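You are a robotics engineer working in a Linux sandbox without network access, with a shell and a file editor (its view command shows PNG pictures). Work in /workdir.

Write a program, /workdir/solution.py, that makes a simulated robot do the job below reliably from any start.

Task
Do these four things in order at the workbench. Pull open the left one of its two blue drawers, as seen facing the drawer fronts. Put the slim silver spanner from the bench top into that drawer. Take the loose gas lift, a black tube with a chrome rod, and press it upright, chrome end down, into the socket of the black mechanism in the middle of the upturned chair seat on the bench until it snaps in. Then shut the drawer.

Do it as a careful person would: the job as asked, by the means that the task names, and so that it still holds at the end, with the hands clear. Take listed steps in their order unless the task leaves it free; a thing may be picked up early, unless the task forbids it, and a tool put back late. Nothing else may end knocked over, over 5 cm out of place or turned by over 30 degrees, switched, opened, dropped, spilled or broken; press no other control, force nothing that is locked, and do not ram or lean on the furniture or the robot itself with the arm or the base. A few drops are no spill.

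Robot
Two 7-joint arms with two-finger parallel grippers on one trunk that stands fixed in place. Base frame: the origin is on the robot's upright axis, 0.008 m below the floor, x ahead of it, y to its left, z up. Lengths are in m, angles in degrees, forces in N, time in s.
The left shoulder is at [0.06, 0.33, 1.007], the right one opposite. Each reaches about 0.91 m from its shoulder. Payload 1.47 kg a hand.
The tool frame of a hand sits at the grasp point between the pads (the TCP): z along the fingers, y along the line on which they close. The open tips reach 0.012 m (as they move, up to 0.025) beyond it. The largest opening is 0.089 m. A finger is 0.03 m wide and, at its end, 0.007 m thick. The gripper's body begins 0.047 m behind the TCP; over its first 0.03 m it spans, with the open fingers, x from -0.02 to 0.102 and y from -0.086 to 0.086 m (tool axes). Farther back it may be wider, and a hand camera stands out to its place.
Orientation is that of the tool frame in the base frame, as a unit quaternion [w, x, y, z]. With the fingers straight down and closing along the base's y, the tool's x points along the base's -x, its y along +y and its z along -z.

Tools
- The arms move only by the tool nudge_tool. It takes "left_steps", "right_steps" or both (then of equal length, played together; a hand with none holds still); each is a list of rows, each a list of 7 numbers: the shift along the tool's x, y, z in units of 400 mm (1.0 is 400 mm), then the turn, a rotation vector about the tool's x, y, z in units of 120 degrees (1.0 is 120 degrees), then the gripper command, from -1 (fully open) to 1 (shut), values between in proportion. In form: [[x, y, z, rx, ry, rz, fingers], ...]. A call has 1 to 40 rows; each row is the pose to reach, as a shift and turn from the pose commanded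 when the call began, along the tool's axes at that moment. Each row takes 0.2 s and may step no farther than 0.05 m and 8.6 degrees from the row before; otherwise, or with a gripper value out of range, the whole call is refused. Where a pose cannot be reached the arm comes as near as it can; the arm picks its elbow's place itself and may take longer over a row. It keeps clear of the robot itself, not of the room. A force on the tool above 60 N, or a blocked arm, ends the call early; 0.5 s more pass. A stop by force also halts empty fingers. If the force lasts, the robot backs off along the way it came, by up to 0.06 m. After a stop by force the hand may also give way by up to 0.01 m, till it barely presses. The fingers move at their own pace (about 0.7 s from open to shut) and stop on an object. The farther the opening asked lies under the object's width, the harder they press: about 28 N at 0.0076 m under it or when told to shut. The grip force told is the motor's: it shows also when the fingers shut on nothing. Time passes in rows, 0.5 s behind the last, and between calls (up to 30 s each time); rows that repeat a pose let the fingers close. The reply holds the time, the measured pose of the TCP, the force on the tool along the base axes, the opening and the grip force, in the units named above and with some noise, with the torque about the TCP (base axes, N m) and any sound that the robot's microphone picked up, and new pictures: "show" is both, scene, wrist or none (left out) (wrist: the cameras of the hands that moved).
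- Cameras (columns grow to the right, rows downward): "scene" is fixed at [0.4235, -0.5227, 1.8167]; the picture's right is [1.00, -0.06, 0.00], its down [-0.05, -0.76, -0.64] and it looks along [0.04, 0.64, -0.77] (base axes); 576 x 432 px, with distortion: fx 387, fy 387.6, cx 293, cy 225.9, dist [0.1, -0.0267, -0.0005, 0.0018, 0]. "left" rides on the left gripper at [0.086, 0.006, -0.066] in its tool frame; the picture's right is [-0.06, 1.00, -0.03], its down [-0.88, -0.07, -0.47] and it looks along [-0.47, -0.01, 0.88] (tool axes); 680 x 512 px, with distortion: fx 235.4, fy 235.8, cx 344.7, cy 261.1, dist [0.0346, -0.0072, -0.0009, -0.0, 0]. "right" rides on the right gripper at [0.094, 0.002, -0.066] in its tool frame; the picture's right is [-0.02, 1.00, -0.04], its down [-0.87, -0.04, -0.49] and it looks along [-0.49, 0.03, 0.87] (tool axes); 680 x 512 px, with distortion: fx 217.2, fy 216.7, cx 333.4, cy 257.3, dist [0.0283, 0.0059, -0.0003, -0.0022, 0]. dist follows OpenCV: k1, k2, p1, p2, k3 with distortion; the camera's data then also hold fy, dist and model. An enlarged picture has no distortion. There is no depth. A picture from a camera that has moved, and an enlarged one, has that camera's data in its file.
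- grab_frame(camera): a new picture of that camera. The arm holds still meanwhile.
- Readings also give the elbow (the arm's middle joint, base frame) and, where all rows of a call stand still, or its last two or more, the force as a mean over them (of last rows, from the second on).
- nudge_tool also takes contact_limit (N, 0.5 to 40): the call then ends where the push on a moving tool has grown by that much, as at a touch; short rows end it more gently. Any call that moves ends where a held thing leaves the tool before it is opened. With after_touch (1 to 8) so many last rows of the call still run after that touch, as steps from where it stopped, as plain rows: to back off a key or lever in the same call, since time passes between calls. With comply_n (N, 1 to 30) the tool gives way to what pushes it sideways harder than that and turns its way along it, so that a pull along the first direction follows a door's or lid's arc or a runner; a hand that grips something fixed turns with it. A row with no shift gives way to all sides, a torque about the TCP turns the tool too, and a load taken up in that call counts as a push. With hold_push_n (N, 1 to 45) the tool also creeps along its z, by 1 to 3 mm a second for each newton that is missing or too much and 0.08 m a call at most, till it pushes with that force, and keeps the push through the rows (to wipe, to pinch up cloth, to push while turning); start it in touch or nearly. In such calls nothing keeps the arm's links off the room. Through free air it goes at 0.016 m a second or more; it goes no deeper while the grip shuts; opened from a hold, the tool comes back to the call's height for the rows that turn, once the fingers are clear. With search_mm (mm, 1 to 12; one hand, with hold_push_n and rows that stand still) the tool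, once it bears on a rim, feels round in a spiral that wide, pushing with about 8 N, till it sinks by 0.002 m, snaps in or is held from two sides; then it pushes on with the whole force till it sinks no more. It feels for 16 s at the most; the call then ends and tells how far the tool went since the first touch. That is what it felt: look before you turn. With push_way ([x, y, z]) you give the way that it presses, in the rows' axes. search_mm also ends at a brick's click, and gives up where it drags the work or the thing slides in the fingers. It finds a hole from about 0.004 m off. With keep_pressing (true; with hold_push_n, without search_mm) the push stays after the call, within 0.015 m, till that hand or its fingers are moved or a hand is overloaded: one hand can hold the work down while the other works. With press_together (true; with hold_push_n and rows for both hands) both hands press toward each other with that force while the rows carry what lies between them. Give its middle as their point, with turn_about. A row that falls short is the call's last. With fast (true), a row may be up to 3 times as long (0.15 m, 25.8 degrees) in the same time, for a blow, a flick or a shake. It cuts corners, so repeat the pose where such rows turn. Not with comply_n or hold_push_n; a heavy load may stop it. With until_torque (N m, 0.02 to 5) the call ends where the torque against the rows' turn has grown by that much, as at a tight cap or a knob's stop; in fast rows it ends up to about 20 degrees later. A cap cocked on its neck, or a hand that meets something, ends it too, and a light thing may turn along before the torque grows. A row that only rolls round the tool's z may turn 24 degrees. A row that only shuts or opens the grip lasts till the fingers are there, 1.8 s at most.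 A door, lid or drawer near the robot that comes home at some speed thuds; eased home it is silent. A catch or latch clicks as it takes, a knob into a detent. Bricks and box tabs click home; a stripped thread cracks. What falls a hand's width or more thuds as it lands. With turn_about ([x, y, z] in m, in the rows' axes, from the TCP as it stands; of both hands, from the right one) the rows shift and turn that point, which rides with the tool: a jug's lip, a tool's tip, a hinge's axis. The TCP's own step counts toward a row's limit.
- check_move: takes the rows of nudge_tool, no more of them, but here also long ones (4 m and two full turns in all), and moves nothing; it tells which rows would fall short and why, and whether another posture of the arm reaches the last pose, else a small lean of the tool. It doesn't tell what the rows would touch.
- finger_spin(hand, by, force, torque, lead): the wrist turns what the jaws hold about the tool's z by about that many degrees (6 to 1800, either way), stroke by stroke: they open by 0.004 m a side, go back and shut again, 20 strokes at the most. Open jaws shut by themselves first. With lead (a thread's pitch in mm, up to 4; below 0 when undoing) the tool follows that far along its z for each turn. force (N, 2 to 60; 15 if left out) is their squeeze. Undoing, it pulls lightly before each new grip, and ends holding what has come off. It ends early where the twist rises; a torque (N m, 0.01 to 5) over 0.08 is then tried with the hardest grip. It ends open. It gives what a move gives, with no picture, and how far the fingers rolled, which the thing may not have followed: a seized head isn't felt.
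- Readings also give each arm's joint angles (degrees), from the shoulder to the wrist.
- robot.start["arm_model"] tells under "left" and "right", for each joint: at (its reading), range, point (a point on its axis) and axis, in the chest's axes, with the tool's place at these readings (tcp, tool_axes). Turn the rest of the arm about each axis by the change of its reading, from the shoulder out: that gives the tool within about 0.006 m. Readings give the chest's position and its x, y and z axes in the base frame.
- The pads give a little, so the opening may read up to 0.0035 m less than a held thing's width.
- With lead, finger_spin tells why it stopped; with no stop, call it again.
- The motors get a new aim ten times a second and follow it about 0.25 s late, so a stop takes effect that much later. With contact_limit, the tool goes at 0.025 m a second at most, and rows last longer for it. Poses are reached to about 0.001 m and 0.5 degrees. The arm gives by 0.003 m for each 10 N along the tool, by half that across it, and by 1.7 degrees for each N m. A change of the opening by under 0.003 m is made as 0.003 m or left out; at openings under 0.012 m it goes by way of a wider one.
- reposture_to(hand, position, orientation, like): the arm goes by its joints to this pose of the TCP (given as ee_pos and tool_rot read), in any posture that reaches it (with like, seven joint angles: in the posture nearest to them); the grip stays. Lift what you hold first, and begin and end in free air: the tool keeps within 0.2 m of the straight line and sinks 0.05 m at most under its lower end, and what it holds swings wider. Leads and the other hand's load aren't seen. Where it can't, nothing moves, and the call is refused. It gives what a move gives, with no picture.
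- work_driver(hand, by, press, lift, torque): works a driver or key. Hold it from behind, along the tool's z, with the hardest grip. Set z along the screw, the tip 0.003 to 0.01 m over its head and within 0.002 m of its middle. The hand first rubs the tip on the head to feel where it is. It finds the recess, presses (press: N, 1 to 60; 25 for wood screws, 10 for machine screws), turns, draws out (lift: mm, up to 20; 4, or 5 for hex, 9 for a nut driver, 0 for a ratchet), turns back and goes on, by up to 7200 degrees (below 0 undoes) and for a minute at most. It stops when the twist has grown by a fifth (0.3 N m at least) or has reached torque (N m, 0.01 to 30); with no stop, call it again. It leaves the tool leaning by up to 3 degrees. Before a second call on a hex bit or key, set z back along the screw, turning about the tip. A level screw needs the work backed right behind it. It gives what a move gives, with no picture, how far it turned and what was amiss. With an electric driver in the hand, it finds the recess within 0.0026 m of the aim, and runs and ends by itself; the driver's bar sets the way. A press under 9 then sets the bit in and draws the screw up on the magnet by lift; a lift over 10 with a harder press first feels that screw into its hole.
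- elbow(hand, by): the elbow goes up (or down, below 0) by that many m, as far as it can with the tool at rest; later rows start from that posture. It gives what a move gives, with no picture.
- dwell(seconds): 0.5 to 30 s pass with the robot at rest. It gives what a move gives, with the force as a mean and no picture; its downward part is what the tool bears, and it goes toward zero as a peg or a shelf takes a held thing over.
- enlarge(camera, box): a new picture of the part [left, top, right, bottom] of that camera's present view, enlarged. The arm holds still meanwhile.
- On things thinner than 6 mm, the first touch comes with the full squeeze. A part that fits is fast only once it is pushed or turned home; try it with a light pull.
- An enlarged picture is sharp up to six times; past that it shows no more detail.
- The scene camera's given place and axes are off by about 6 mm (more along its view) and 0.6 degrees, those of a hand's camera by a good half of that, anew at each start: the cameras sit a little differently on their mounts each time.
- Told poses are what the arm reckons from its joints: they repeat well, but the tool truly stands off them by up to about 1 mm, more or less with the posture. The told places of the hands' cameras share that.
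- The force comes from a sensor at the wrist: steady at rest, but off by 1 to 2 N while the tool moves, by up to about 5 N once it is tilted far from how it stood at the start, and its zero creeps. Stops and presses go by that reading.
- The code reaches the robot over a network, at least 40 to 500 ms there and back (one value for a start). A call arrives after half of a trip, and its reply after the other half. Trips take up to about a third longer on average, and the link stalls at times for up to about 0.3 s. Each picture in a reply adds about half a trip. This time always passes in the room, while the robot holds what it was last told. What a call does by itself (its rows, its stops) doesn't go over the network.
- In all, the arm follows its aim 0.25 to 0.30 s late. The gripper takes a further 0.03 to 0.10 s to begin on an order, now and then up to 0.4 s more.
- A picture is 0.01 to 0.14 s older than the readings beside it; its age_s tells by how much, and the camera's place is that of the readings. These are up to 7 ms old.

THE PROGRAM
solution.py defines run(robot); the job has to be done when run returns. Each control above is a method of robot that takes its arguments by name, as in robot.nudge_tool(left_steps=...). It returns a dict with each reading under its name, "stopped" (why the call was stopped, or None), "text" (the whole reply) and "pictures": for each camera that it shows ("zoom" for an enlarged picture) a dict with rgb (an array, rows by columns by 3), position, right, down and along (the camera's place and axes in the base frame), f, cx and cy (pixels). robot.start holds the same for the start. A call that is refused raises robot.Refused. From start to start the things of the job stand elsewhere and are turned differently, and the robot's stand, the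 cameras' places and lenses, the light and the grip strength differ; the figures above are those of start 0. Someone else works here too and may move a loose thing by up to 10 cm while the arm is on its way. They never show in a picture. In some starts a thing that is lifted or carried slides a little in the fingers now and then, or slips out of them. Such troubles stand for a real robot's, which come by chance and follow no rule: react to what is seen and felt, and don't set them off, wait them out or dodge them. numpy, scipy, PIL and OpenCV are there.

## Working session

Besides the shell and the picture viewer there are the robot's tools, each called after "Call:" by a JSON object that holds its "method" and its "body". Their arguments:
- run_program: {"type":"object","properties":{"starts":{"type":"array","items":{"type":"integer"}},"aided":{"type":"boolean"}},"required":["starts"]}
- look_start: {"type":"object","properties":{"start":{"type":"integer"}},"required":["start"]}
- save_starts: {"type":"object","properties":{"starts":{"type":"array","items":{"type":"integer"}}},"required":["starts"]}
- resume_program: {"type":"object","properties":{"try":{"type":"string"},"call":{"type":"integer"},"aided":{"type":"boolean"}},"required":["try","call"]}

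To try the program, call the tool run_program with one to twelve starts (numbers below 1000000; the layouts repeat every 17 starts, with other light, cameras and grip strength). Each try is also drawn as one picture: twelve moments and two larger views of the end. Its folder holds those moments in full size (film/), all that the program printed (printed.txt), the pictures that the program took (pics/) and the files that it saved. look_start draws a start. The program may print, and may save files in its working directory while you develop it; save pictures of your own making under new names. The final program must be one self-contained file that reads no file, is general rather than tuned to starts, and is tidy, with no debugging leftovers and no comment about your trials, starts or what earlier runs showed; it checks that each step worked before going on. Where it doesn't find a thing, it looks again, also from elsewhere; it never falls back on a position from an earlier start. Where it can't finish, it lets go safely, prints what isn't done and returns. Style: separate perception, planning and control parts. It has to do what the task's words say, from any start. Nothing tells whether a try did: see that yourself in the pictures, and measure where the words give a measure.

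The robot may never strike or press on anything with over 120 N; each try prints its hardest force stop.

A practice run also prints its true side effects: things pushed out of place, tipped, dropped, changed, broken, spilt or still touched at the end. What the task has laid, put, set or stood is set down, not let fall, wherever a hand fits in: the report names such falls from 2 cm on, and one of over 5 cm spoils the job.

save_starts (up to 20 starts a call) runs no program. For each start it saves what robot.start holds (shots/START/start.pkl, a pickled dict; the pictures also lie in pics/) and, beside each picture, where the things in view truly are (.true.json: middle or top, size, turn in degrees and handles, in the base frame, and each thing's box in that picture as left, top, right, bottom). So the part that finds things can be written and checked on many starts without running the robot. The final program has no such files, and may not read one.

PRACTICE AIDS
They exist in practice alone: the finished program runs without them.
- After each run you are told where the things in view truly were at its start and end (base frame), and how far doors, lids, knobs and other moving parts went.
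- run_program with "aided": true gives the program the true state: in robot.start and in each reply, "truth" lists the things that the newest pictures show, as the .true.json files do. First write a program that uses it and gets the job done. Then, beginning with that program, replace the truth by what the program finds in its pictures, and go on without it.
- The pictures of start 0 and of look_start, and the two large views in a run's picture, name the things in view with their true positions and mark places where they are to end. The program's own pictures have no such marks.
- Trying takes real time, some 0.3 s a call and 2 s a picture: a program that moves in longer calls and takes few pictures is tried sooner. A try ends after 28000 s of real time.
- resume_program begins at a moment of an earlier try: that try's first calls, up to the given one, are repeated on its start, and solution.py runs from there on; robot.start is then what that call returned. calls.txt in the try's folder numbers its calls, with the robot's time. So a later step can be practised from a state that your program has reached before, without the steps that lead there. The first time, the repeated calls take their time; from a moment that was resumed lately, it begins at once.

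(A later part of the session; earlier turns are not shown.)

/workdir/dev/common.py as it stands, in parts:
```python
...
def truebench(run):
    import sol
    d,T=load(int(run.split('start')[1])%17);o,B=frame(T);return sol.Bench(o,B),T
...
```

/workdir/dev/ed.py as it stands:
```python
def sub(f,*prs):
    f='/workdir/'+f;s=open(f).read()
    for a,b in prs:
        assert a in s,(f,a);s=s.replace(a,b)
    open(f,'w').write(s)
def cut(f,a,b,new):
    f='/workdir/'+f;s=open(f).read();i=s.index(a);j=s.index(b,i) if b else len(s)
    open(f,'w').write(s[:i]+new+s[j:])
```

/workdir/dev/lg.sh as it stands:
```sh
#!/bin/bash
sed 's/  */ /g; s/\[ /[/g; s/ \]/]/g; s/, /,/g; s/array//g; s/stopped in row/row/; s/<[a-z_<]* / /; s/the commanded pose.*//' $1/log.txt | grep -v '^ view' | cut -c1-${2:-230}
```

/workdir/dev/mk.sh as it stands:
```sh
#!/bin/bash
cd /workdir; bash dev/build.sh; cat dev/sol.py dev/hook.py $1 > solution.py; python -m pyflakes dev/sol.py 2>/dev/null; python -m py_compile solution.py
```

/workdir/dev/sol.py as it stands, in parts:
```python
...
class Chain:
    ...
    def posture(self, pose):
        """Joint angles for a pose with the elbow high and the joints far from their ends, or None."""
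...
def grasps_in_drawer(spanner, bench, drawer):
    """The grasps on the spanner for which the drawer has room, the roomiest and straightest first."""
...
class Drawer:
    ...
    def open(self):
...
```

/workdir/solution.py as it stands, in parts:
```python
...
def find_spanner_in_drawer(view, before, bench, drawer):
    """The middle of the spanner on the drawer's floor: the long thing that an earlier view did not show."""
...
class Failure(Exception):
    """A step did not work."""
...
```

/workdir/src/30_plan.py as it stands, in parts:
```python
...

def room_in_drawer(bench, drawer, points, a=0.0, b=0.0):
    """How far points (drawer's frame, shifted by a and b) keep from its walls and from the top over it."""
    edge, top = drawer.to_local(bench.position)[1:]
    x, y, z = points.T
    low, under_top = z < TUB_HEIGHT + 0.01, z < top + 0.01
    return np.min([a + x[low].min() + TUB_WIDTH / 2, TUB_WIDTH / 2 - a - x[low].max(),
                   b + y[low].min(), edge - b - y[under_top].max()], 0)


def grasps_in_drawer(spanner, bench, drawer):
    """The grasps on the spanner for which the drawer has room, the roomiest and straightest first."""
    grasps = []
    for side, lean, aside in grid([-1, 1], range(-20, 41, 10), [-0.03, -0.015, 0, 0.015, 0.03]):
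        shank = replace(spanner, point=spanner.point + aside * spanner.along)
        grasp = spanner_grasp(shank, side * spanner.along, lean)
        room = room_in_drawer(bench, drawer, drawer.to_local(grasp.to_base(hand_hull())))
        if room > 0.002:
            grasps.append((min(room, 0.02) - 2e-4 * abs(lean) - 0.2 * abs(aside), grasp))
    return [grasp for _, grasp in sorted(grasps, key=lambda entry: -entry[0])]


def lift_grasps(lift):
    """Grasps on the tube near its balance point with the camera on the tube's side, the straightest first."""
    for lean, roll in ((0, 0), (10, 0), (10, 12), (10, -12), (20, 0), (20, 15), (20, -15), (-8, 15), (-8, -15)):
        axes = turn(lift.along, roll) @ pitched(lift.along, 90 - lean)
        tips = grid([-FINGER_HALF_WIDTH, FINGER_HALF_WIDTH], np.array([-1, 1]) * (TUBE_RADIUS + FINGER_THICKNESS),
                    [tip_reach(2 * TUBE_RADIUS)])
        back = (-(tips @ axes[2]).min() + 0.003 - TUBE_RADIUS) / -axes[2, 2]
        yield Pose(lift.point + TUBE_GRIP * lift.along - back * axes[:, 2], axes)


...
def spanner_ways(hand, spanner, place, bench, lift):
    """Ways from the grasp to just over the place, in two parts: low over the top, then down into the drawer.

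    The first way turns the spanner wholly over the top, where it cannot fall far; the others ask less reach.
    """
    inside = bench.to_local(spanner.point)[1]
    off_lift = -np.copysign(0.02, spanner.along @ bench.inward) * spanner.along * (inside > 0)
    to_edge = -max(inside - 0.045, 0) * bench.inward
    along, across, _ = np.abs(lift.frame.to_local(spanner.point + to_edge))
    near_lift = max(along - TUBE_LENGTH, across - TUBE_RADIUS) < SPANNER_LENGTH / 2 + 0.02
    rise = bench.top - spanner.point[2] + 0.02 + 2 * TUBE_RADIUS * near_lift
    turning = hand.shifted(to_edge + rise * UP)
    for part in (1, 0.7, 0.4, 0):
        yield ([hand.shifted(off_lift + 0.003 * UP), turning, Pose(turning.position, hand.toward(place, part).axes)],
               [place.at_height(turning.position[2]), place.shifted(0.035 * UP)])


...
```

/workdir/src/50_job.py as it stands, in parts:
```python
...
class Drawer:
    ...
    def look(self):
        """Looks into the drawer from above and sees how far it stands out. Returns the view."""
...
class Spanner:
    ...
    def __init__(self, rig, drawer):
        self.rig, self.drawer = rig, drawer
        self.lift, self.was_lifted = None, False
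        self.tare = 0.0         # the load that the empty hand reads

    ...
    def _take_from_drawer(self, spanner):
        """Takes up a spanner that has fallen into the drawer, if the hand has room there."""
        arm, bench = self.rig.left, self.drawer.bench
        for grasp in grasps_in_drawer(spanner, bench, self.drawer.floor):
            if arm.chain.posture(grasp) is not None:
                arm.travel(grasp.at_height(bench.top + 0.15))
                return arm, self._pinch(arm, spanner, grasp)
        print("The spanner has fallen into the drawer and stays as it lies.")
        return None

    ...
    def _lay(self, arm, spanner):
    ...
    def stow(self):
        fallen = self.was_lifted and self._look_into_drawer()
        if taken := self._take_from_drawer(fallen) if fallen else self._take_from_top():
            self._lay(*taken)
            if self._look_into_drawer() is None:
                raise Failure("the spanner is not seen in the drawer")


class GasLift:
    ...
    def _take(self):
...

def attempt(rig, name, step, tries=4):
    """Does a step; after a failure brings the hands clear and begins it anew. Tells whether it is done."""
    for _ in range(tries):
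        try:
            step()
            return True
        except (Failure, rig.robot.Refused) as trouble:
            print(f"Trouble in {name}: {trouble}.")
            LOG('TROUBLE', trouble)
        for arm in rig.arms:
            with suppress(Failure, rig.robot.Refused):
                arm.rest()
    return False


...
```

```bash
cd /workdir/dev && cat > t31.py <<'E'
from common import *
import re,sys
for run in sorted(sum([glob.glob('/workdir/runs/'+a) for a in sys.argv[1:]],[])):
    B,T=truebench(run);L=open(run+'/log.txt').read().splitlines();out=[]
    vec=lambda l:[np.array(eval(x)) for x in re.findall(r'\[[-0-9., e]+\]',l)[:3]]
    for i,l in enumerate(L):
        if 'grip<_pinch' in l:
            p,F,Tq=vec(l);w=re.search(r' w (\S+) (\d+)',l)
            nxt=L[i+1:i+4];lost=next((k for k,x in enumerate(nxt) if 'held thing left' in x or 'TROUBLE' in x),None)
            out.append('z%.1f F%.1f w%.1f g%s %s'%((p[2]-B.top)*1000,F[2],float(w[1])*1000,w[2],'ok' if lost is None else 'LOST%d'%lost))
    print(run[14:],' | '.join(out))
E
python t31.py '020*' '021*' '023*' '026*'; bash lg.sh ../runs/026_start113 170 | tail -32
```

```text
020_start52 z24.2 F0.1 w12.7 g21 ok
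020_start55 z25.4 F-0.3 w13.7 g24 ok
020_start57 z24.9 F0.4 w12.7 g28 ok
020_start62 z25.9 F0.7 w13.9 g25 ok | z-128.6 F-0.1 w13.9 g24 ok
020_start64 z24.0 F0.0 w13.7 g27 ok
020_start66 z24.7 F0.0 w13.2 g28 ok
020_start70 z24.6 F-0.1 w12.8 g28 ok
020_start71 z24.3 F-0.2 w12.9 g28 ok
020_start80 z28.7 F3.3 w13.7 g28 LOST0 | z25.2 F0.1 w14.4 g28 ok
020_start82 z28.2 F0.0 w12.5 g28 ok
021_start68 z25.9 F1.8 w13.5 g24 ok
021_start72 z25.6 F-0.2 w13.5 g20 ok
021_start73 z25.7 F0.1 w14.4 g27 ok
021_start75 z24.8 F0.0 w14.0 g24 ok
021_start76 z25.8 F0.1 w12.7 g28 ok
021_start77 z26.0 F-0.4 w13.9 g28 ok
021_start78 z24.9 F0.0 w13.2 g28 ok
021_start79 z25.7 F0.2 w14.0 g28 ok
021_start81 z24.8 F-0.4 w13.6 g28 ok
021_start83 
021_start84 z25.2 F0.1 w14.8 g28 ok
023_start100 z23.8 F0.3 w13.3 g28 ok
023_start101 z24.5 F0.3 w14.7 g28 ok
023_start102 z25.9 F-0.2 w13.6 g28 ok
023_start103 z24.5 F0.0 w12.9 g28 ok
023_start104 z24.7 F0.0 w12.7 g28 ok
023_start105 z26.0 F0.2 w12.8 g25 ok
023_start106 z24.2 F-0.2 w13.6 g28 ok
023_start107 z26.1 F-0.1 w14.4 g28 ok
023_start108 z30.3 F-0.2 w0.0 g20 LOST0 | z24.8 F0.1 w12.9 g28 ok
023_start109 z25.0 F0.2 w13.9 g26 ok
023_start110 z25.2 F0.3 w12.8 g26 ok
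023_start111 z25.2 F-0.1 w14.0 g21 ok
026_start112 z25.8 F0.1 w13.2 g28 ok
026_start113 z25.2 F0.1 w14.0 g28 LOST0 | z25.4 F0.0 w14.0 g28 LOST0 | z25.6 F0.3 w14.0 g28 LOST1 | z-116.5 F0.3 w0.0 g22 LOST0
026_start114 z36.0 F7.9 w8.8 g21 LOST0 | z25.2 F0.0 w14.4 g28 ok
026_start115 z25.7 F0.1 w13.5 g28 LOST1 | z-128.5 F0.0 w14.0 g28 ok
026_start116 z29.0 F-0.1 w12.8 g27 ok
026_start117 z24.6 F-0.2 w13.1 g25 ok
026_start118 z25.0 F0.2 w14.9 g28 LOST0 | z24.9 F0.5 w16.1 g28 ok
026_start119 z25.2 F-0.1 w13.6 g28 ok
026_start120 z24.8 F-0.1 w12.7 g27 ok
026_start121 z25.2 F0.2 w12.7 g28 LOST1 | z-128.7 F0.1 w12.7 g27 ok | z-128.8 F0.0 w12.7 g28 ok
026_start122 z27.2 F0.3 w12.9 g27 ok
026_start123 z25.0 F0.2 w13.6 g28 LOST0 | z25.4 F0.0 w14.0 g28 LOST0 | z25.1 F0.3 w14.0 g28 ok
132.3 travel l rep [0.4851,0.2777,1.0497] F [-0.2,0.0,-0.2] T [0.0,-0.04,0.03] w 0.0887 0 q [3,-28,4,139,3,44,-2] 
 shape 0.68 0.98 Bar(point=([0.5933,0.3586,0.7742]),along=([0.6717,-0.7408,0.]))
 shape 0.62 0.63 Bar(point=([0.5761,0.1415,0.753]),along=([0.9957,-0.0923,0.]))
140.5 travel l rep [0.5763,0.1412,1.0299] F [-0.1,0.0,0.1] T [-0.01,0.0,0.0] w 0.0887 0 q [8,15,14,89,-4,77,17] 
142.9 go l nud [0.5761,0.1422,0.845] F [0.2,0.1,0.4] T [-0.02,0.03,0.0] w 0.0887 0 q [9,23,12,108,-7,49,19] 
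 shape 0.62 0.79 Bar(point=([0.5664,0.1402,0.753]),along=([0.9972,-0.0749,0.]))
147.4 go l nud [0.5671,0.14,0.8298] F [0.0,-0.1,0.4] T [0.02,0.01,-0.01] w 0.0355 0 q [9,24,12,110,-7,47,21] 
149.2 weigh l dwe [0.5671,0.14,0.8299] F [0.1,-0.1,0.4] T [0.01,0.01,-0.01] w 0.0355 0 q [9,24,12,110,-7,47,21] 
151.8 _pinch l nud [0.5664,0.1401,0.7868] F [-0.2,-0.5,0.0] T [0.07,-0.02,0.0] w 0.0355 0 q [10,28,11,112,-8,41,22] 
154.1 touch l nud [0.5663,0.1401,0.7757] F [0.0,-0.2,0.6] T [0.03,0.0,0.0] w 0.0355 0 q [10,29,11,112,-8,39,22] row 8 (left hand): the force on the tool changed by as muc
155.2 go l nud [0.5661,0.1399,0.7766] F [0.2,-0.3,0.3] T [0.04,0.03,-0.01] w 0.0355 0 q [10,29,11,112,-8,39,22] 
156.4 grip l nud [0.5661,0.1399,0.7766] F [0.0,-0.3,0.3] T [0.06,0.0,0.0] w 0.014 28 q [10,29,11,112,-8,39,22] 
160.8 go l nud [0.5663,0.14,0.7933] F [-0.5,-0.3,-0.6] T [0.05,-0.07,-0.02] w 0.014 28 q [2,28,19,112,-13,42,-20] 
162.4 go l nud [0.4431,0.1203,0.7935] F [-0.2,-0.4,0.2] T [0.06,-0.02,-0.01] w 0.0 22 q [4,12,24,136,-8,33,-14] row 5 (left hand): the held thing left the tool; 
TROUBLE it is not in the fingers
164.7 rest l nud [0.4425,0.1199,0.947] F [0.0,-0.1,0.1] T [0.02,0.0,-0.01] w 0.0 23 q [3,-6,25,126,3,59,-23] 
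166.3 grip l nud [0.4426,0.1198,0.9468] F [-0.1,-0.2,0.2] T [0.04,-0.01,-0.01] w 0.0887 0 q [3,-6,25,126,3,59,-23] 
168.2 travel l rep [0.4334,0.3969,1.1674] F [-0.7,-1.0,-0.2] T [0.14,-0.12,0.05] w 0.0887 0 q [-8,-33,-2,121,-1,72,1] 
171.2 travel l rep [0.3928,0.072,0.9158] F [-0.2,-0.3,0.4] T [0.03,-0.01,0.02] w 0.0887 0 q [15,-7,29,134,-14,52,93] 
 gap score 0.193 0.21599999999999986 1.31
 shape 0.45 0.9 Bar(point=([0.4339,0.11 ,0.599]),along=([0.6941,-0.7199,0.]))
175.5 travel l rep [0.4338,0.1099,0.9003] F [-0.2,-0.3,0.2] T [0.02,-0.01,-0.02] w 0.0887 0 q [15,-2,16,131,1,51,164] 
178.7 go l nud [0.4346,0.1111,0.6759] F [-0.3,-0.4,0.0] T [0.06,-0.03,-0.01] w 0.0355 0 q [31,30,0,134,1,15,164] 
180.5 weigh l dwe [0.4339,0.1108,0.6759] F [-0.1,-0.5,0.4] T [0.06,0.0,-0.01] w 0.0355 0 q [31,30,0,134,0,15,164] 
183.2 _pinch l nud [0.4342,0.1095,0.6335] F [-0.2,-0.2,1.1] T [0.05,0.0,-0.02] w 0.0355 0 q [36,38,-4,131,13,10,155] 
184.4 touch l nud [0.4341,0.1096,0.6335] F [-0.3,-0.1,1.0] T [0.02,0.03,-0.01] w 0.0355 0 q [36,38,-4,131,13,10,155] row 2 (left hand): the force on the tool changed by a
185.4 go l nud [0.4342,0.1099,0.6345] F [-0.3,-0.2,0.3] T [0.03,-0.03,-0.01] w 0.0355 0 q [36,38,-4,132,13,10,155] 
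186.9 grip l nud [0.4341,0.1099,0.6345] F [-0.2,-0.2,0.3] T [0.02,-0.01,0.0] w 0.0 22 q [36,38,-4,132,13,10,155] 
TROUBLE it is not in the fingers
190.3 rest l nud [0.4338,0.1106,0.9474] F [-0.3,0.0,0.4] T [0.0,-0.04,-0.01] w 0.0 22 q [44,-6,-13,126,-2,59,166] 
191.9 grip l nud [0.4341,0.1094,0.9467] F [-0.2,-0.3,0.4] T [0.03,-0.02,-0.01] w 0.0887 0 q [44,-6,-13,126,-1,59,166] 
196.2 travel l rep [0.4339,0.3961,1.1674] F [-0.1,-0.1,0.0] T [0.01,-0.02,0.02] w 0.0887 0 q [-8,-33,-2,120,-1,72,1] 
```

```bash
cd /workdir/dev && python - <<'E'
from ed import *
sub('src/50_job.py',("def attempt(rig, name, step, tries=4):","def attempt(rig, name, step, tries=7):"),
("        self.lift, self.was_lifted = None, False\n","        self.lift, self.was_lifted, self.tries_in_drawer = None, False, 2\n"),
("""        for grasp in grasps_in_drawer(spanner, bench, self.drawer.floor):
            if arm.chain.posture(grasp) is not None:
""","""        for grasp in grasps_in_drawer(spanner, bench, self.drawer.floor):
            if self.tries_in_drawer and arm.chain.posture(grasp) is not None:
                self.tries_in_drawer -= 1
"""))
E
python final.py; bash mk.sh; bash lg.sh ../runs/026_start114 150 | sed -n 20,36p;  bash lg.sh ../runs/026_start123 150 | tail -12
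```

```text
1470 lines blank runs 0
 shape 0.68 0.94 Bar(point=([0.7016,0.1781,0.7728]),along=([0.6298,-0.7768,0.]))
 shape 0.62 1.0 Bar(point=([0.715 ,-0.0202,0.7516]),along=([0.6879,0.7258,0.]))
56.1 grip l nud [0.6025,0.116,1.0487] F [0.0,-0.2,-0.1] T [0.01,-0.02,-0.02] w 0.0888 0 q [18,2,3,110,0,42,0] 
57.8 travel l rep [0.4334,0.3968,1.167] F [-0.6,0.2,-0.1] T [-0.03,-0.07,-0.02] w 0.0888 0 q [-8,-33,-2,121,-1,72,1] 
60.3 travel r rep [0.6687,-0.0422,1.0282] F [-0.1,0.3,0.0] T [-0.04,-0.02,0.0] w 0.0888 0 q [20,42,10,48,-5,86,-19] 
62.8 go r nud [0.7133,-0.0226,0.845] F [0.1,0.2,-0.1] T [-0.02,0.02,0.0] w 0.0888 0 q [20,59,9,50,-6,68,-19] 
 shape 0.62 1.0 Bar(point=([0.712 ,-0.0246,0.7516]),along=([0.7067,0.7075,0.]))
67.2 go r nud [0.7103,-0.0264,0.8296] F [0.0,0.2,-0.1] T [-0.03,0.0,0.0] w 0.036 0 q [20,58,9,54,-6,65,-18] 
68.9 weigh l dwe [0.4338,0.3958,1.1671] F [-0.1,0.0,0.0] T [-0.01,-0.01,-0.01] w 0.0888 0 q [-8,-33,-2,120,-1,73,1] 
71.5 _pinch r nud [0.7111,-0.0256,0.787] F [0.0,0.4,0.1] T [-0.06,0.01,0.0] w 0.036 0 q [20,60,9,56,-7,59,-18] 
74.0 touch r nud [0.7107,-0.0259,0.7755] F [-0.6,-0.1,0.7] T [-0.03,-0.01,0.01] w 0.036 0 q [20,61,9,56,-7,58,-18] row 9 (right hand): the force on th
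74.9 go r nud [0.7107,-0.0259,0.7764] F [0.0,0.2,-0.1] T [-0.03,0.01,0.0] w 0.036 0 q [20,61,9,56,-7,58,-18] 
76.3 grip r nud [0.7124,-0.0237,0.786] F [-1.5,0.5,7.9] T [-0.15,0.14,-0.05] w 0.0088 21 q [20,60,9,56,-6,58,-18] 
78.6 go r nud [0.6822,-0.0494,0.7939] F [-0.2,0.3,0.3] T [-0.05,-0.03,0.0] w 0.0 23 q [17,50,10,74,-7,52,-19] row 8 (right hand): the held thing left 
TROUBLE it is not in the fingers
80.8 rest r nud [0.6821,-0.0489,0.947] F [0.1,0.2,-0.7] T [-0.02,0.01,0.01] w 0.0 23 q [18,42,10,62,-5,72,-20] 
82.3 grip r nud [0.6825,-0.0491,0.9472] F [0.2,0.2,-0.2] T [-0.03,0.03,0.01] w 0.0888 0 q [18,42,10,61,-5,72,-20] 
281.5 _holding_handle l nud [0.4572,-0.1053,0.6434] F [0.6,-0.1,-0.3] T [0.03,0.03,0.06] w 0.034 0 q [57,68,8,72,-54,70,-129] 
282.8 grip l nud [0.4574,-0.1049,0.6438] F [1.1,0.8,1.7] T [0.24,0.21,-0.1] w 0.0116 28 q [57,68,8,72,-54,70,-129] 
288.9 shut l nud [0.5881,0.0352,0.6437] F [-13.7,-14.4,1.9] T [0.09,0.22,0.02] w 0.0116 28 q [41,61,1,86,-63,53,-134] 
297.4 touch l nud [0.6115,0.0605,0.643] F [-12.7,-15.6,-0.4] T [0.27,0.4,0.18] w 0.0116 28 q [38,61,0,86,-64,50,-135] {'heard': 'thud'}
300.8 touch l nud [0.612,0.061,0.6428] F [0.8,0.2,-0.3] T [-0.27,-0.43,-0.17] w 0.0116 28 q [38,61,0,86,-64,50,-135] row 14 (left hand): the force on 
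302.1 grip l nud [0.6119,0.061,0.6427] F [0.7,-0.3,-0.1] T [0.04,0.06,0.08] w 0.0344 0 q [38,61,0,86,-64,50,-135] 
303.3 _holding_handle l nud [0.593,0.0414,0.6717] F [0.9,-0.2,-0.3] T [0.06,0.06,0.1] w 0.0344 0 q [40,56,2,89,-62,53,-136] 
306.6 go l nud [0.5336,-0.0251,0.9075] F [0.5,-0.6,-0.3] T [0.08,0.02,0.11] w 0.0344 0 q [51,36,6,88,-57,82,-144] 
EST gap -0.0013451577238695839
307.6 rest l nud [0.5332,-0.0246,0.9469] F [0.6,-0.3,-0.4] T [0.07,0.01,0.09] w 0.0344 0 q [51,33,6,87,-56,85,-147] 
308.9 grip l nud [0.5335,-0.0245,0.9472] F [0.7,0.0,-0.7] T [0.06,0.0,0.07] w 0.0888 0 q [51,33,6,87,-56,85,-147] 
312.7 travel l rep [0.4339,0.3961,1.1668] F [0.7,-0.3,0.2] T [0.05,0.11,0.03] w 0.0888 0 q [-7,-33,-2,121,-2,72,1] 
```

Call:
{"method": "run_program", "body": {"starts": [100,101,102,103,104,105]}}

```text
start 100: the program ran to its end; ended at 226 s after 97 calls; force stops 0; side effects: none; picture: runs/027_start100/film.png
truly, at the start (base frame, m): tool drawer middle [0.694, 0.319, 0.622], slid to 0.0 (shut 0.0, open 0.36); spanner middle [0.67, 0.209, 0.751], turned 44.0 degrees; tilt mechanism middle [0.754, 0.789, 0.982], turned -42.0 degrees; long screw middle [0.545, 0.696, 0.958], turned 17.0 degrees; long screw middle [0.456, 0.776, 0.958], turned -20.0 degrees; left-hand loop armrest middle [0.531, 0.662, 0.873], turned -42.0 degrees; short screw middle [0.622, 0.799, 0.956], turned -158.0 degrees
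truly, at the end (base frame, m): tool drawer middle [0.694, 0.319, 0.622], slid to 0.0 (shut 0.0, open 0.36); spanner middle [0.648, 0.271, 0.597], turned -51.0 degrees; tilt mechanism middle [0.754, 0.789, 0.982], turned -42.0 degrees; left-hand loop armrest middle [0.531, 0.662, 0.873], turned -42.0 degrees
truly, parts that move: tool drawer slides from 0 (shut) to 360 (open) mm: 0 at the start, 0 to 241.5 on the way, 0 at the end; gas lift tube of the bench seat slides from -100 (shut) to 0 (open) mm: -0 at the start, -0 to -0 on the way, -0 at the end; tension knob of the bench seat turns from 0 (shut) to 1440 (open) degrees: 360 at the start, 360 to 360 on the way, 360 at the end; turntable turns from 0 (shut) to 360 (open) degrees: -0 at the start, -0 to -0 on the way, 0 at the end; height lever of the bench seat turns from 0 (shut) to 7 (open) degrees: -0 at the start, -0 to -0 on the way, -0 at the end; driver bit turns from 0 (shut) to 360 (open) degrees: -0 at the start, -0 to -0 on the way, -0 at the end; direction switch slides from 0 (shut) to 14 (open) mm: 0 at the start, 0 to 0 on the way, 0 at the end
All four steps are done.

start 101: the program ran to its end; ended at 254 s after 97 calls; force stops 0; side effects: none; picture: runs/027_start101/film.png
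truly, at the start (base frame, m): tool drawer middle [0.737, 0.229, 0.618], slid to 0.0 (shut 0.0, open 0.36); spanner middle [0.714, 0.104, 0.748], turned 48.0 degrees; tilt mechanism middle [0.805, 0.699, 0.978], turned -43.0 degrees
truly, at the end (base frame, m): tool drawer middle [0.737, 0.229, 0.618], slid to 0.0 (shut 0.0, open 0.36); spanner middle [0.744, 0.169, 0.594], turned -43.0 degrees; tilt mechanism middle [0.804, 0.699, 0.978], turned -43.0 degrees; left-hand loop armrest middle [0.58, 0.574, 0.869], turned -43.0 degrees
truly, parts that move: tool drawer slides from 0 (shut) to 360 (open) mm: 0 at the start, 0 to 244.4 on the way, 0 at the end; gas lift tube of the bench seat slides from -100 (shut) to 0 (open) mm: -0 at the start, -0 to -0 on the way, -0 at the end; third swivel hood of the base turns from 0 (shut) to 360 (open) degrees: 0 at the start, 0 to 0 on the way, 0 at the end; tension knob of the bench seat turns from 0 (shut) to 1440 (open) degrees: 360 at the start, 360 to 360 on the way, 360 at the end; turntable turns from 0 (shut) to 360 (open) degrees: -0 at the start, -0 to 0.1 on the way, 0.1 at the end; height lever of the bench seat turns from 0 (shut) to 7 (open) degrees: -0 at the start, -0 to -0 on the way, -0 at the end; driver bit turns from 0 (shut) to 360 (open) degrees: -0 at the start, -0 to -0 on the way, -0 at the end; direction switch slides from 0 (shut) to 14 (open) mm: 0 at the start, 0 to 0 on the way, 0 at the end
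All four steps are done.

start 102: the program ran to its end; ended at 229 s after 97 calls; force stops 0; side effects: none; picture: runs/027_start102/film.png
truly, at the start (base frame, m): tool drawer middle [0.726, 0.134, 0.632], slid to 0.0 (shut 0.0, open 0.36); spanner middle [0.68, 0.037, 0.762], turned 25.0 degrees; tilt mechanism middle [0.864, 0.588, 0.992], turned -52.0 degrees
truly, at the end (base frame, m): tool drawer middle [0.726, 0.134, 0.632], slid to -0.0 (shut 0.0, open 0.36); spanner middle [0.772, 0.012, 0.61], turned 149.0 degrees; tilt mechanism middle [0.863, 0.587, 0.992], turned -51.0 degrees; left-hand loop armrest middle [0.623, 0.498, 0.883], turned -51.0 degrees
truly, parts that move: tool drawer slides from 0 (shut) to 360 (open) mm: 0 at the start, 0 to 232.6 on the way, -0 at the end; gas lift tube of the bench seat slides from -100 (shut) to 0 (open) mm: -0 at the start, -0 to -0 on the way, -0 at the end; third swivel hood of the base turns from 0 (shut) to 360 (open) degrees: -0 at the start, -0 to -0 on the way, -0 at the end; tension knob of the bench seat turns from 0 (shut) to 1440 (open) degrees: 360 at the start, 360 to 360 on the way, 360 at the end; turntable turns from 0 (shut) to 360 (open) degrees: -0 at the start, -0 to 0.1 on the way, 0.1 at the end; height lever of the bench seat turns from 0 (shut) to 7 (open) degrees: -0 at the start, -0 to -0 on the way, -0 at the end
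All four steps are done.

start 103: the program ran to its end; ended at 217 s after 96 calls; force stops 0; side effects: none; picture: runs/027_start103/film.png
truly, at the start (base frame, m): tool drawer middle [0.742, 0.269, 0.634], slid to 0.0 (shut 0.0, open 0.36); spanner middle [0.712, 0.157, 0.763], turned 64.0 degrees; tilt mechanism middle [0.792, 0.741, 0.994], turned -41.0 degrees
truly, at the end (base frame, m): tool drawer middle [0.742, 0.269, 0.634], slid to 0.0 (shut 0.0, open 0.36); spanner middle [0.785, 0.175, 0.609], turned 130.0 degrees; tilt mechanism middle [0.791, 0.741, 0.994], turned -41.0 degrees; left-hand loop armrest middle [0.571, 0.61, 0.885], turned -41.0 degrees
truly, parts that move: tool drawer slides from 0 (shut) to 360 (open) mm: 0 at the start, 0 to 244.5 on the way, 0 at the end; gas lift tube of the bench seat slides from -100 (shut) to 0 (open) mm: -0 at the start, -0 to -0 on the way, -0 at the end; tension knob of the bench seat turns from 0 (shut) to 1440 (open) degrees: 360 at the start, 360 to 360 on the way, 360 at the end; turntable turns from 0 (shut) to 360 (open) degrees: -0 at the start, -0.2 to -0 on the way, -0.2 at the end; height lever of the bench seat turns from 0 (shut) to 7 (open) degrees: -0 at the start, -0 to -0 on the way, -0 at the end
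All four steps are done.

start 104: the program ran to its end; ended at 260 s after 115 calls; force stops 0; side effects: none; picture: runs/027_start104/film.png
truly, at the start (base frame, m): tool drawer middle [0.733, 0.205, 0.624], slid to 0.0 (shut 0.0, open 0.36); spanner middle [0.695, 0.084, 0.753], turned 43.0 degrees; tilt mechanism middle [0.857, 0.663, 0.984], turned -50.0 degrees; left-hand loop armrest middle [0.619, 0.568, 0.875], turned -50.0 degrees
truly, at the end (base frame, m): tool drawer middle [0.733, 0.205, 0.624], slid to 0.0 (shut 0.0, open 0.36); spanner middle [0.665, 0.201, 0.606], turned 131.0 degrees; tilt mechanism middle [0.857, 0.663, 0.984], turned -50.0 degrees; left-hand loop armrest middle [0.618, 0.57, 0.875], turned -50.0 degrees
truly, parts that move: tool drawer slides from 0 (shut) to 360 (open) mm: 0 at the start, 0 to 243 on the way, 0 at the end; gas lift tube of the bench seat slides from -100 (shut) to 0 (open) mm: -0 at the start, -0 to -0 on the way, -0 at the end; third swivel hood of the base turns from 0 (shut) to 360 (open) degrees: -0 at the start, -0 to -0 on the way, -0 at the end; third twin wheel of the base turns from 0 (shut) to 360 (open) degrees: 0 at the start, 0 to 0 on the way, 0 at the end; tension knob of the bench seat turns from 0 (shut) to 1440 (open) degrees: 360 at the start, 360 to 360 on the way, 360 at the end; turntable turns from 0 (shut) to 360 (open) degrees: -0 at the start, -0.5 to -0 on the way, -0.5 at the end; height lever of the bench seat turns from 0 (shut) to 7 (open) degrees: -0 at the start, -0 to -0 on the way, -0 at the end; driver bit turns from 0 (shut) to 360 (open) degrees: -0 at the start, -0 to -0 on the way, -0 at the end
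!! 71.7 go<to<_lay stopped in row 22 (left hand): the held thing left the tool; the commanded pose is now the {}
Trouble in putting the spanner into it: it is not in the fingers.
All four steps are done.

start 105: the program ran to its end; ended at 242 s after 96 calls; force stops 0; side effects: none; picture: runs/027_start105/film.png
truly, at the start (base frame, m): tool drawer middle [0.739, 0.132, 0.634], slid to 0.0 (shut 0.0, open 0.36); spanner middle [0.694, 0.024, 0.763], turned 35.0 degrees; tilt mechanism middle [0.871, 0.588, 0.994], turned -51.0 degrees
truly, at the end (base frame, m): tool drawer middle [0.739, 0.132, 0.634], slid to -0.0 (shut 0.0, open 0.36); spanner middle [0.696, 0.104, 0.609], turned -50.0 degrees; tilt mechanism middle [0.871, 0.588, 0.994], turned -51.0 degrees; left-hand loop armrest middle [0.631, 0.496, 0.885], turned -51.0 degrees
truly, parts that move: tool drawer slides from 0 (shut) to 360 (open) mm: 0 at the start, 0 to 230.7 on the way, -0 at the end; gas lift tube of the bench seat slides from -100 (shut) to 0 (open) mm: -0 at the start, -0 to -0 on the way, -0 at the end; third swivel hood of the base turns from 0 (shut) to 360 (open) degrees: 0 at the start, 0 to 0 on the way, 0 at the end; tension knob of the bench seat turns from 0 (shut) to 1440 (open) degrees: 360 at the start, 360 to 360 on the way, 360 at the end; turntable turns from 0 (shut) to 360 (open) degrees: -0 at the start, -0 to 0.1 on the way, 0.1 at the end; height lever of the bench seat turns from 0 (shut) to 7 (open) degrees: -0 at the start, -0 to -0 on the way, -0 at the end; driver bit turns from 0 (shut) to 360 (open) degrees: -0 at the start, -0 to -0 on the way, -0 at the end
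All four steps are done.
```

```bash
cd /workdir/dev && cat > t32.py <<'E'
from common import *
import re,sys
for run in sorted(sum([glob.glob('/workdir/runs/'+a) for a in sys.argv[1:]],[])):
    L=open(run+'/log.txt').read().splitlines();out=[];z0=None
    vec=lambda l:[np.array(eval(x)) for x in re.findall(r'\[[-0-9., e]+\]',l)[:3]]
    for i,l in enumerate(L):
        if 'touch<_insert' in l: z0=vec(l)[0][2];out.append('g'+re.search(r' w (\S+) (\d+)',l)[2])
        if 'press<' in l:
            p,F,Tq=vec(l);out.append('%.0f/%.0f%s'%((p[2]-z0)*1000,F[2],'S' if 'snap' in l else ''))
    print(run[23:],*out,end=' || ')
E
python t32.py '021*' '023*' '026*' '027*'
```

```text
68 g23 0/11 -2/23S -1/0 || 72 g20 0/11 -1/24S -1/-0 || 73 g27 -0/10 -2/24S -2/0 || 75 g24 -0/11 -1/23S -1/-1 || 76 g28 -0/11 -1/24S -1/-0 || 77 g27 -0/11 -2/24S -2/1 || 78 g28 -0/11 -1/24S -1/0 || 79 g28 -0/11 -1/24S -1/-0 || 81 g28 -0/10 -1/24S -1/0 || 83 || 84 g28 -0/11 -2/24S -2/0 || 100 g28 -0/10 -2/24S -2/0 || 101 g28 -0/11 -2/24S -2/-0 || 102 g28 -0/11 -1/24S -1/0 || 103 g28 -0/11 -1/24S -1/0 || 104 g28 -0/11 -1/24S -1/1 || 105 g25 0/11 -1/24S -1/0 || 106 g28 -0/11 -2/24S -2/0 || 107 g28 0/11 -2/23S -2/0 || 108 g28 -0/11 -2/24S -2/1 || 109 g24 0/11 -1/24S -1/-0 || 110 g25 -1/10 -2/24S -1/0 || 111 g20 -0/10 -1/24S -1/0 || 112 g28 -0/10 -2/24S -2/0 || 113 || 114 g28 0/11 -2/-3S -2/-1 || 115 g28 -0/11 -1/24S -1/0 || 116 g28 -0/11 -2/-4S -2/1 || 117 g24 -0/11 -2/24S -1/0 || 118 g28 -0/10 -3/24S -3/0 || 119 g28 -0/10 -2/-5S -2/0 || 120 g27 -0/12 -2/24S -2/0 || 121 g28 -0/11 -1/23S -1/0 || 122 g28 0/11 -1/24S -1/0 || 123 g28 -0/10 -1/24S -1/0 || 100 g28 -0/11 -3/24S -3/-0 || 101 g28 -1/11 -2/24S -2/0 || 102 g27 0/10 -1/24S -1/1 || 103 g28 -0/11 -1/24S -1/0 || 104 g28 0/11 -1/23S -1/1 || 105 g25 -0/11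 -1/23S -1/-0 || 
```

```bash
cd /workdir && python dev/final.py && python -m py_compile solution.py && grep -n -i "LOG(\b\|truth\|open(\|pickle\|trial\|debug\|TODO\|earlier run\|start [0-9]" solution.py | grep -v "np.log"; grep -n "print(" solution.py; grep -n "#" solution.py | grep -v "# ====" | cut -c1-140; sed -n '/^class Spanner/,/^class GasLift/p' solution.py; md5sum solution.py
```

```text
1470 lines blank runs 0
1151:    def open(self):
1292:        print("The spanner has fallen into the drawer and stays as it lies.")
1452:            print(f"Trouble in {name}: {trouble}.")
1468:            print(f"Not done: {', '.join(list(steps)[done:])}.")
1470:    print("All four steps are done.")
19:# The robot.
23:GRIPPER_BACK = 0.047        # from the TCP to the gripper's body
24:ELBOW_STRAIGHT = 23         # the fourth joint's reading at full stretch
25:STAND_FRONT = 0.16          # x of the front face of the beam that carries the arms
27:# The shapes of the things.
29:TUBE_WIDTH = 0.0495         # as the fingers read it
32:TUBE_GRIP = 0.017           # from the rod's end of the tube to where the fingers take it
33:ROD_LENGTH = 0.176          # the part that stands out of the tube
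42:HANDLE_STANDOFF = 0.034     # from the middle of the bar to the drawer's face
44:EDGE_OFFSET = (0, 0.017, 0.110)     # from the shut drawer's bar to the top's front edge, in the bench's axes
45:FRONT_OFFSET = (0, 0.052, 0.066)    # from the bar to the upper back edge of the front, in the bench's axes
46:TUB_WIDTH = 0.45            # inside the drawer
47:TUB_HEIGHT = 0.11           # from its floor to the upper edge of its front
48:TUB_OFFSET = (0, 0.062, -0.044)     # from the bar to the front edge of its floor, in the bench's axes
52:# Geometry
162:# Perception
500:        nearby = ndimage.grey_closing(blur(wood, 0.003 / sheet.cell), int(0.08 / sheet.cell))   # glare pales it
535:        change *= bench.to_local(sheet.points)[..., 1] < 0.035      # the top hides the rest
660:# Planning
894:# Control
1244:        self.tare = 0.0         # the load that the empty hand reads
1344:        self.held = None        # the lift in the tool's frame
1423:            if snapped or distance(arm.pose.position, seated.position) > 0.012:     # or the fingers slide
class Spanner:
    """Takes the spanner from where it lies and lays it into the open drawer."""

    OPENING = 0.036

    def __init__(self, rig, drawer):
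        self.rig, self.drawer = rig, drawer
        self.lift, self.was_lifted, self.tries_in_drawer = None, False, 2
        self.tare = 0.0         # the load that the empty hand reads

    def _find_beside_lift(self, view, bench):
        self.lift = find_lift(view, bench) or self.lift
        return self.lift and find_spanner(view, bench, self.lift)

    def _look_into_drawer(self):
        """The spanner, if it has come into the drawer since that was opened."""
        drawer = self.drawer
        return find_spanner_in_drawer(drawer.look(), drawer.view_when_opened, drawer.bench, drawer.floor)

    def _pinch(self, arm, spanner, grasp):
        """Feels for what the spanner lies on and grips just over that. Returns the spanner at that height."""
        arm.go(grasp.shifted(0.055 * UP), step=0.02, opening=self.OPENING)
        self.tare = arm.weigh()
        if not (arm.move(grasp.shifted(0.012 * UP), step=0.005, contact_limit=5) or arm.touch(-0.04 * UP, 4)):
            raise Failure("the fingers met nothing where the spanner was seen")
        spanner = replace(spanner, point=spanner.point + (arm.pose.position - grasp.position)[2] * UP)
        arm.go(arm.pose.shifted(0.001 * UP))
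        arm.grip(0)
        return spanner

    def _take_from_top(self):
        def choice(thing, arms):
            for lean in range(0, 51, 5):
                for arm in arms:
                    grasp = spanner_grasp(thing, arm.chain.outward(thing.point), lean)
                    if arm.chain.slack(grasp) > 0.012:
                        return arm, grasp
            raise Failure("the spanner is out of reach")

        rig, bench = self.rig, self.drawer.bench
        spanner = look_for(rig.left, bench, self._find_beside_lift)
        taker = choice(spanner, (rig.left, rig.right))[0]
        if taker is rig.right:
            rig.left.rest()
        spanner, pose = close_in(taker, bench, spanner, partial(find_spanner, lift=self.lift),
                                 lambda thing: choice(thing, [taker])[1], 0.07)
        return taker, self._pinch(taker, spanner, pose)

    def _take_from_drawer(self, spanner):
        """Takes up a spanner that has fallen into the drawer, if the hand has room there."""
        arm, bench = self.rig.left, self.drawer.bench
        for grasp in grasps_in_drawer(spanner, bench, self.drawer.floor):
            if self.tries_in_drawer and arm.chain.posture(grasp) is not None:
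                self.tries_in_drawer -= 1
                arm.travel(grasp.at_height(bench.top + 0.15))
                return arm, self._pinch(arm, spanner, grasp)
        print("The spanner has fallen into the drawer and stays as it lies.")
        return None

    def _way_into_drawer(self, arm, spanner):
        bench, floor = self.drawer.bench, self.drawer.floor
        sheet, clutter = find_clutter(self.drawer.view_when_opened, floor)
        for place in spanner_places(arm.pose, spanner, bench, floor, sheet, clutter):
            for over_top, down in spanner_ways(arm.pose, spanner, place, bench, self.lift):
                if arm.can_reach(*over_top, *down, place):
                    return over_top, down
        raise Failure("there is no place for the spanner in the drawer")

    def _come_free(self, arm):
        """Rises a little and weighs the hand: a spanner that has turned can wedge between the open pads."""
        down = arm.pose
        for wider in (0.01, 0.02, 0.03):
            arm.move(down.shifted(0.012 * UP), step=0.006)
            if arm.weigh() < self.tare + SPANNER_WEIGHT / 2:
                return
            arm.move(down, step=0.006)
            arm.grip(self.OPENING + wider)

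    def _lay(self, arm, spanner):
        with Carry(arm, SPANNER_WIDTH, self.OPENING) as carry:
            carry.check()
            over_top, down = self._way_into_drawer(arm, spanner)
            self.was_lifted = True
            carry.to(*over_top, step=0.012)
            carry.to(*down, step=0.045)
            touched = arm.touch(-0.055 * UP, 4)
            carry.check()
            if not touched:
                raise Failure("the spanner did not get down to the drawer's floor")
            arm.move(arm.pose.shifted(0.001 * UP))
            carry.let_go()
        self._come_free(arm)
        arm.rest()

    def stow(self):
        fallen = self.was_lifted and self._look_into_drawer()
        if taken := self._take_from_drawer(fallen) if fallen else self._take_from_top():
            self._lay(*taken)
            if self._look_into_drawer() is None:
                raise Failure("the spanner is not seen in the drawer")


class GasLift:
766800a72c63297cb748cbfdf73d9d60  solution.py
```

```bash
cd /workdir/dev && python - <<'E'
from ed import *
cut('src/50_job.py','    def _take_from_drawer','    def _way_into_drawer','')
cut('src/50_job.py','    def stow(self):','class GasLift','''    def stow(self):
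        if self.was_lifted and self._is_in_drawer():
            print("The spanner has fallen into the drawer and stays as it lies.")
            return
        self._lay(*self._take())
        if not self._is_in_drawer():
            raise Failure("the spanner is not seen in the drawer")


''')
cut('src/50_job.py','    def _look_into_drawer','    def _pinch','''    def _is_in_drawer(self):
        drawer = self.drawer
        return find_spanner_in_drawer(drawer.look(), drawer.view_when_opened, drawer.bench, drawer.floor) is not None

''')
sub('src/50_job.py',("self.lift, self.was_lifted, self.tries_in_drawer = None, False, 2","self.lift, self.was_lifted = None, False"),
 ("def _take_from_top","def _take"),("Takes the spanner from where it lies and","Takes the spanner from the bench top and"))
cut('src/30_plan.py','def grasps_in_drawer','def lift_grasps','')
sub('src/30_plan.py',("points, a=0.0, b=0.0)","points, a, b)"),(" * spanner.along * (inside > 0)"," * spanner.along"),
 ("rise = bench.top - spanner.point[2] + 0.02 + 2","rise = 0.017 + 2"))
E
python final.py; cd ..; python -m py_compile solution.py; md5sum solution.py; cp solution.py dev/final_v1.py
```

```text
1447 lines blank runs 0
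8e65d93e08c2db60d5299d9ed4e68a9e  solution.py
```

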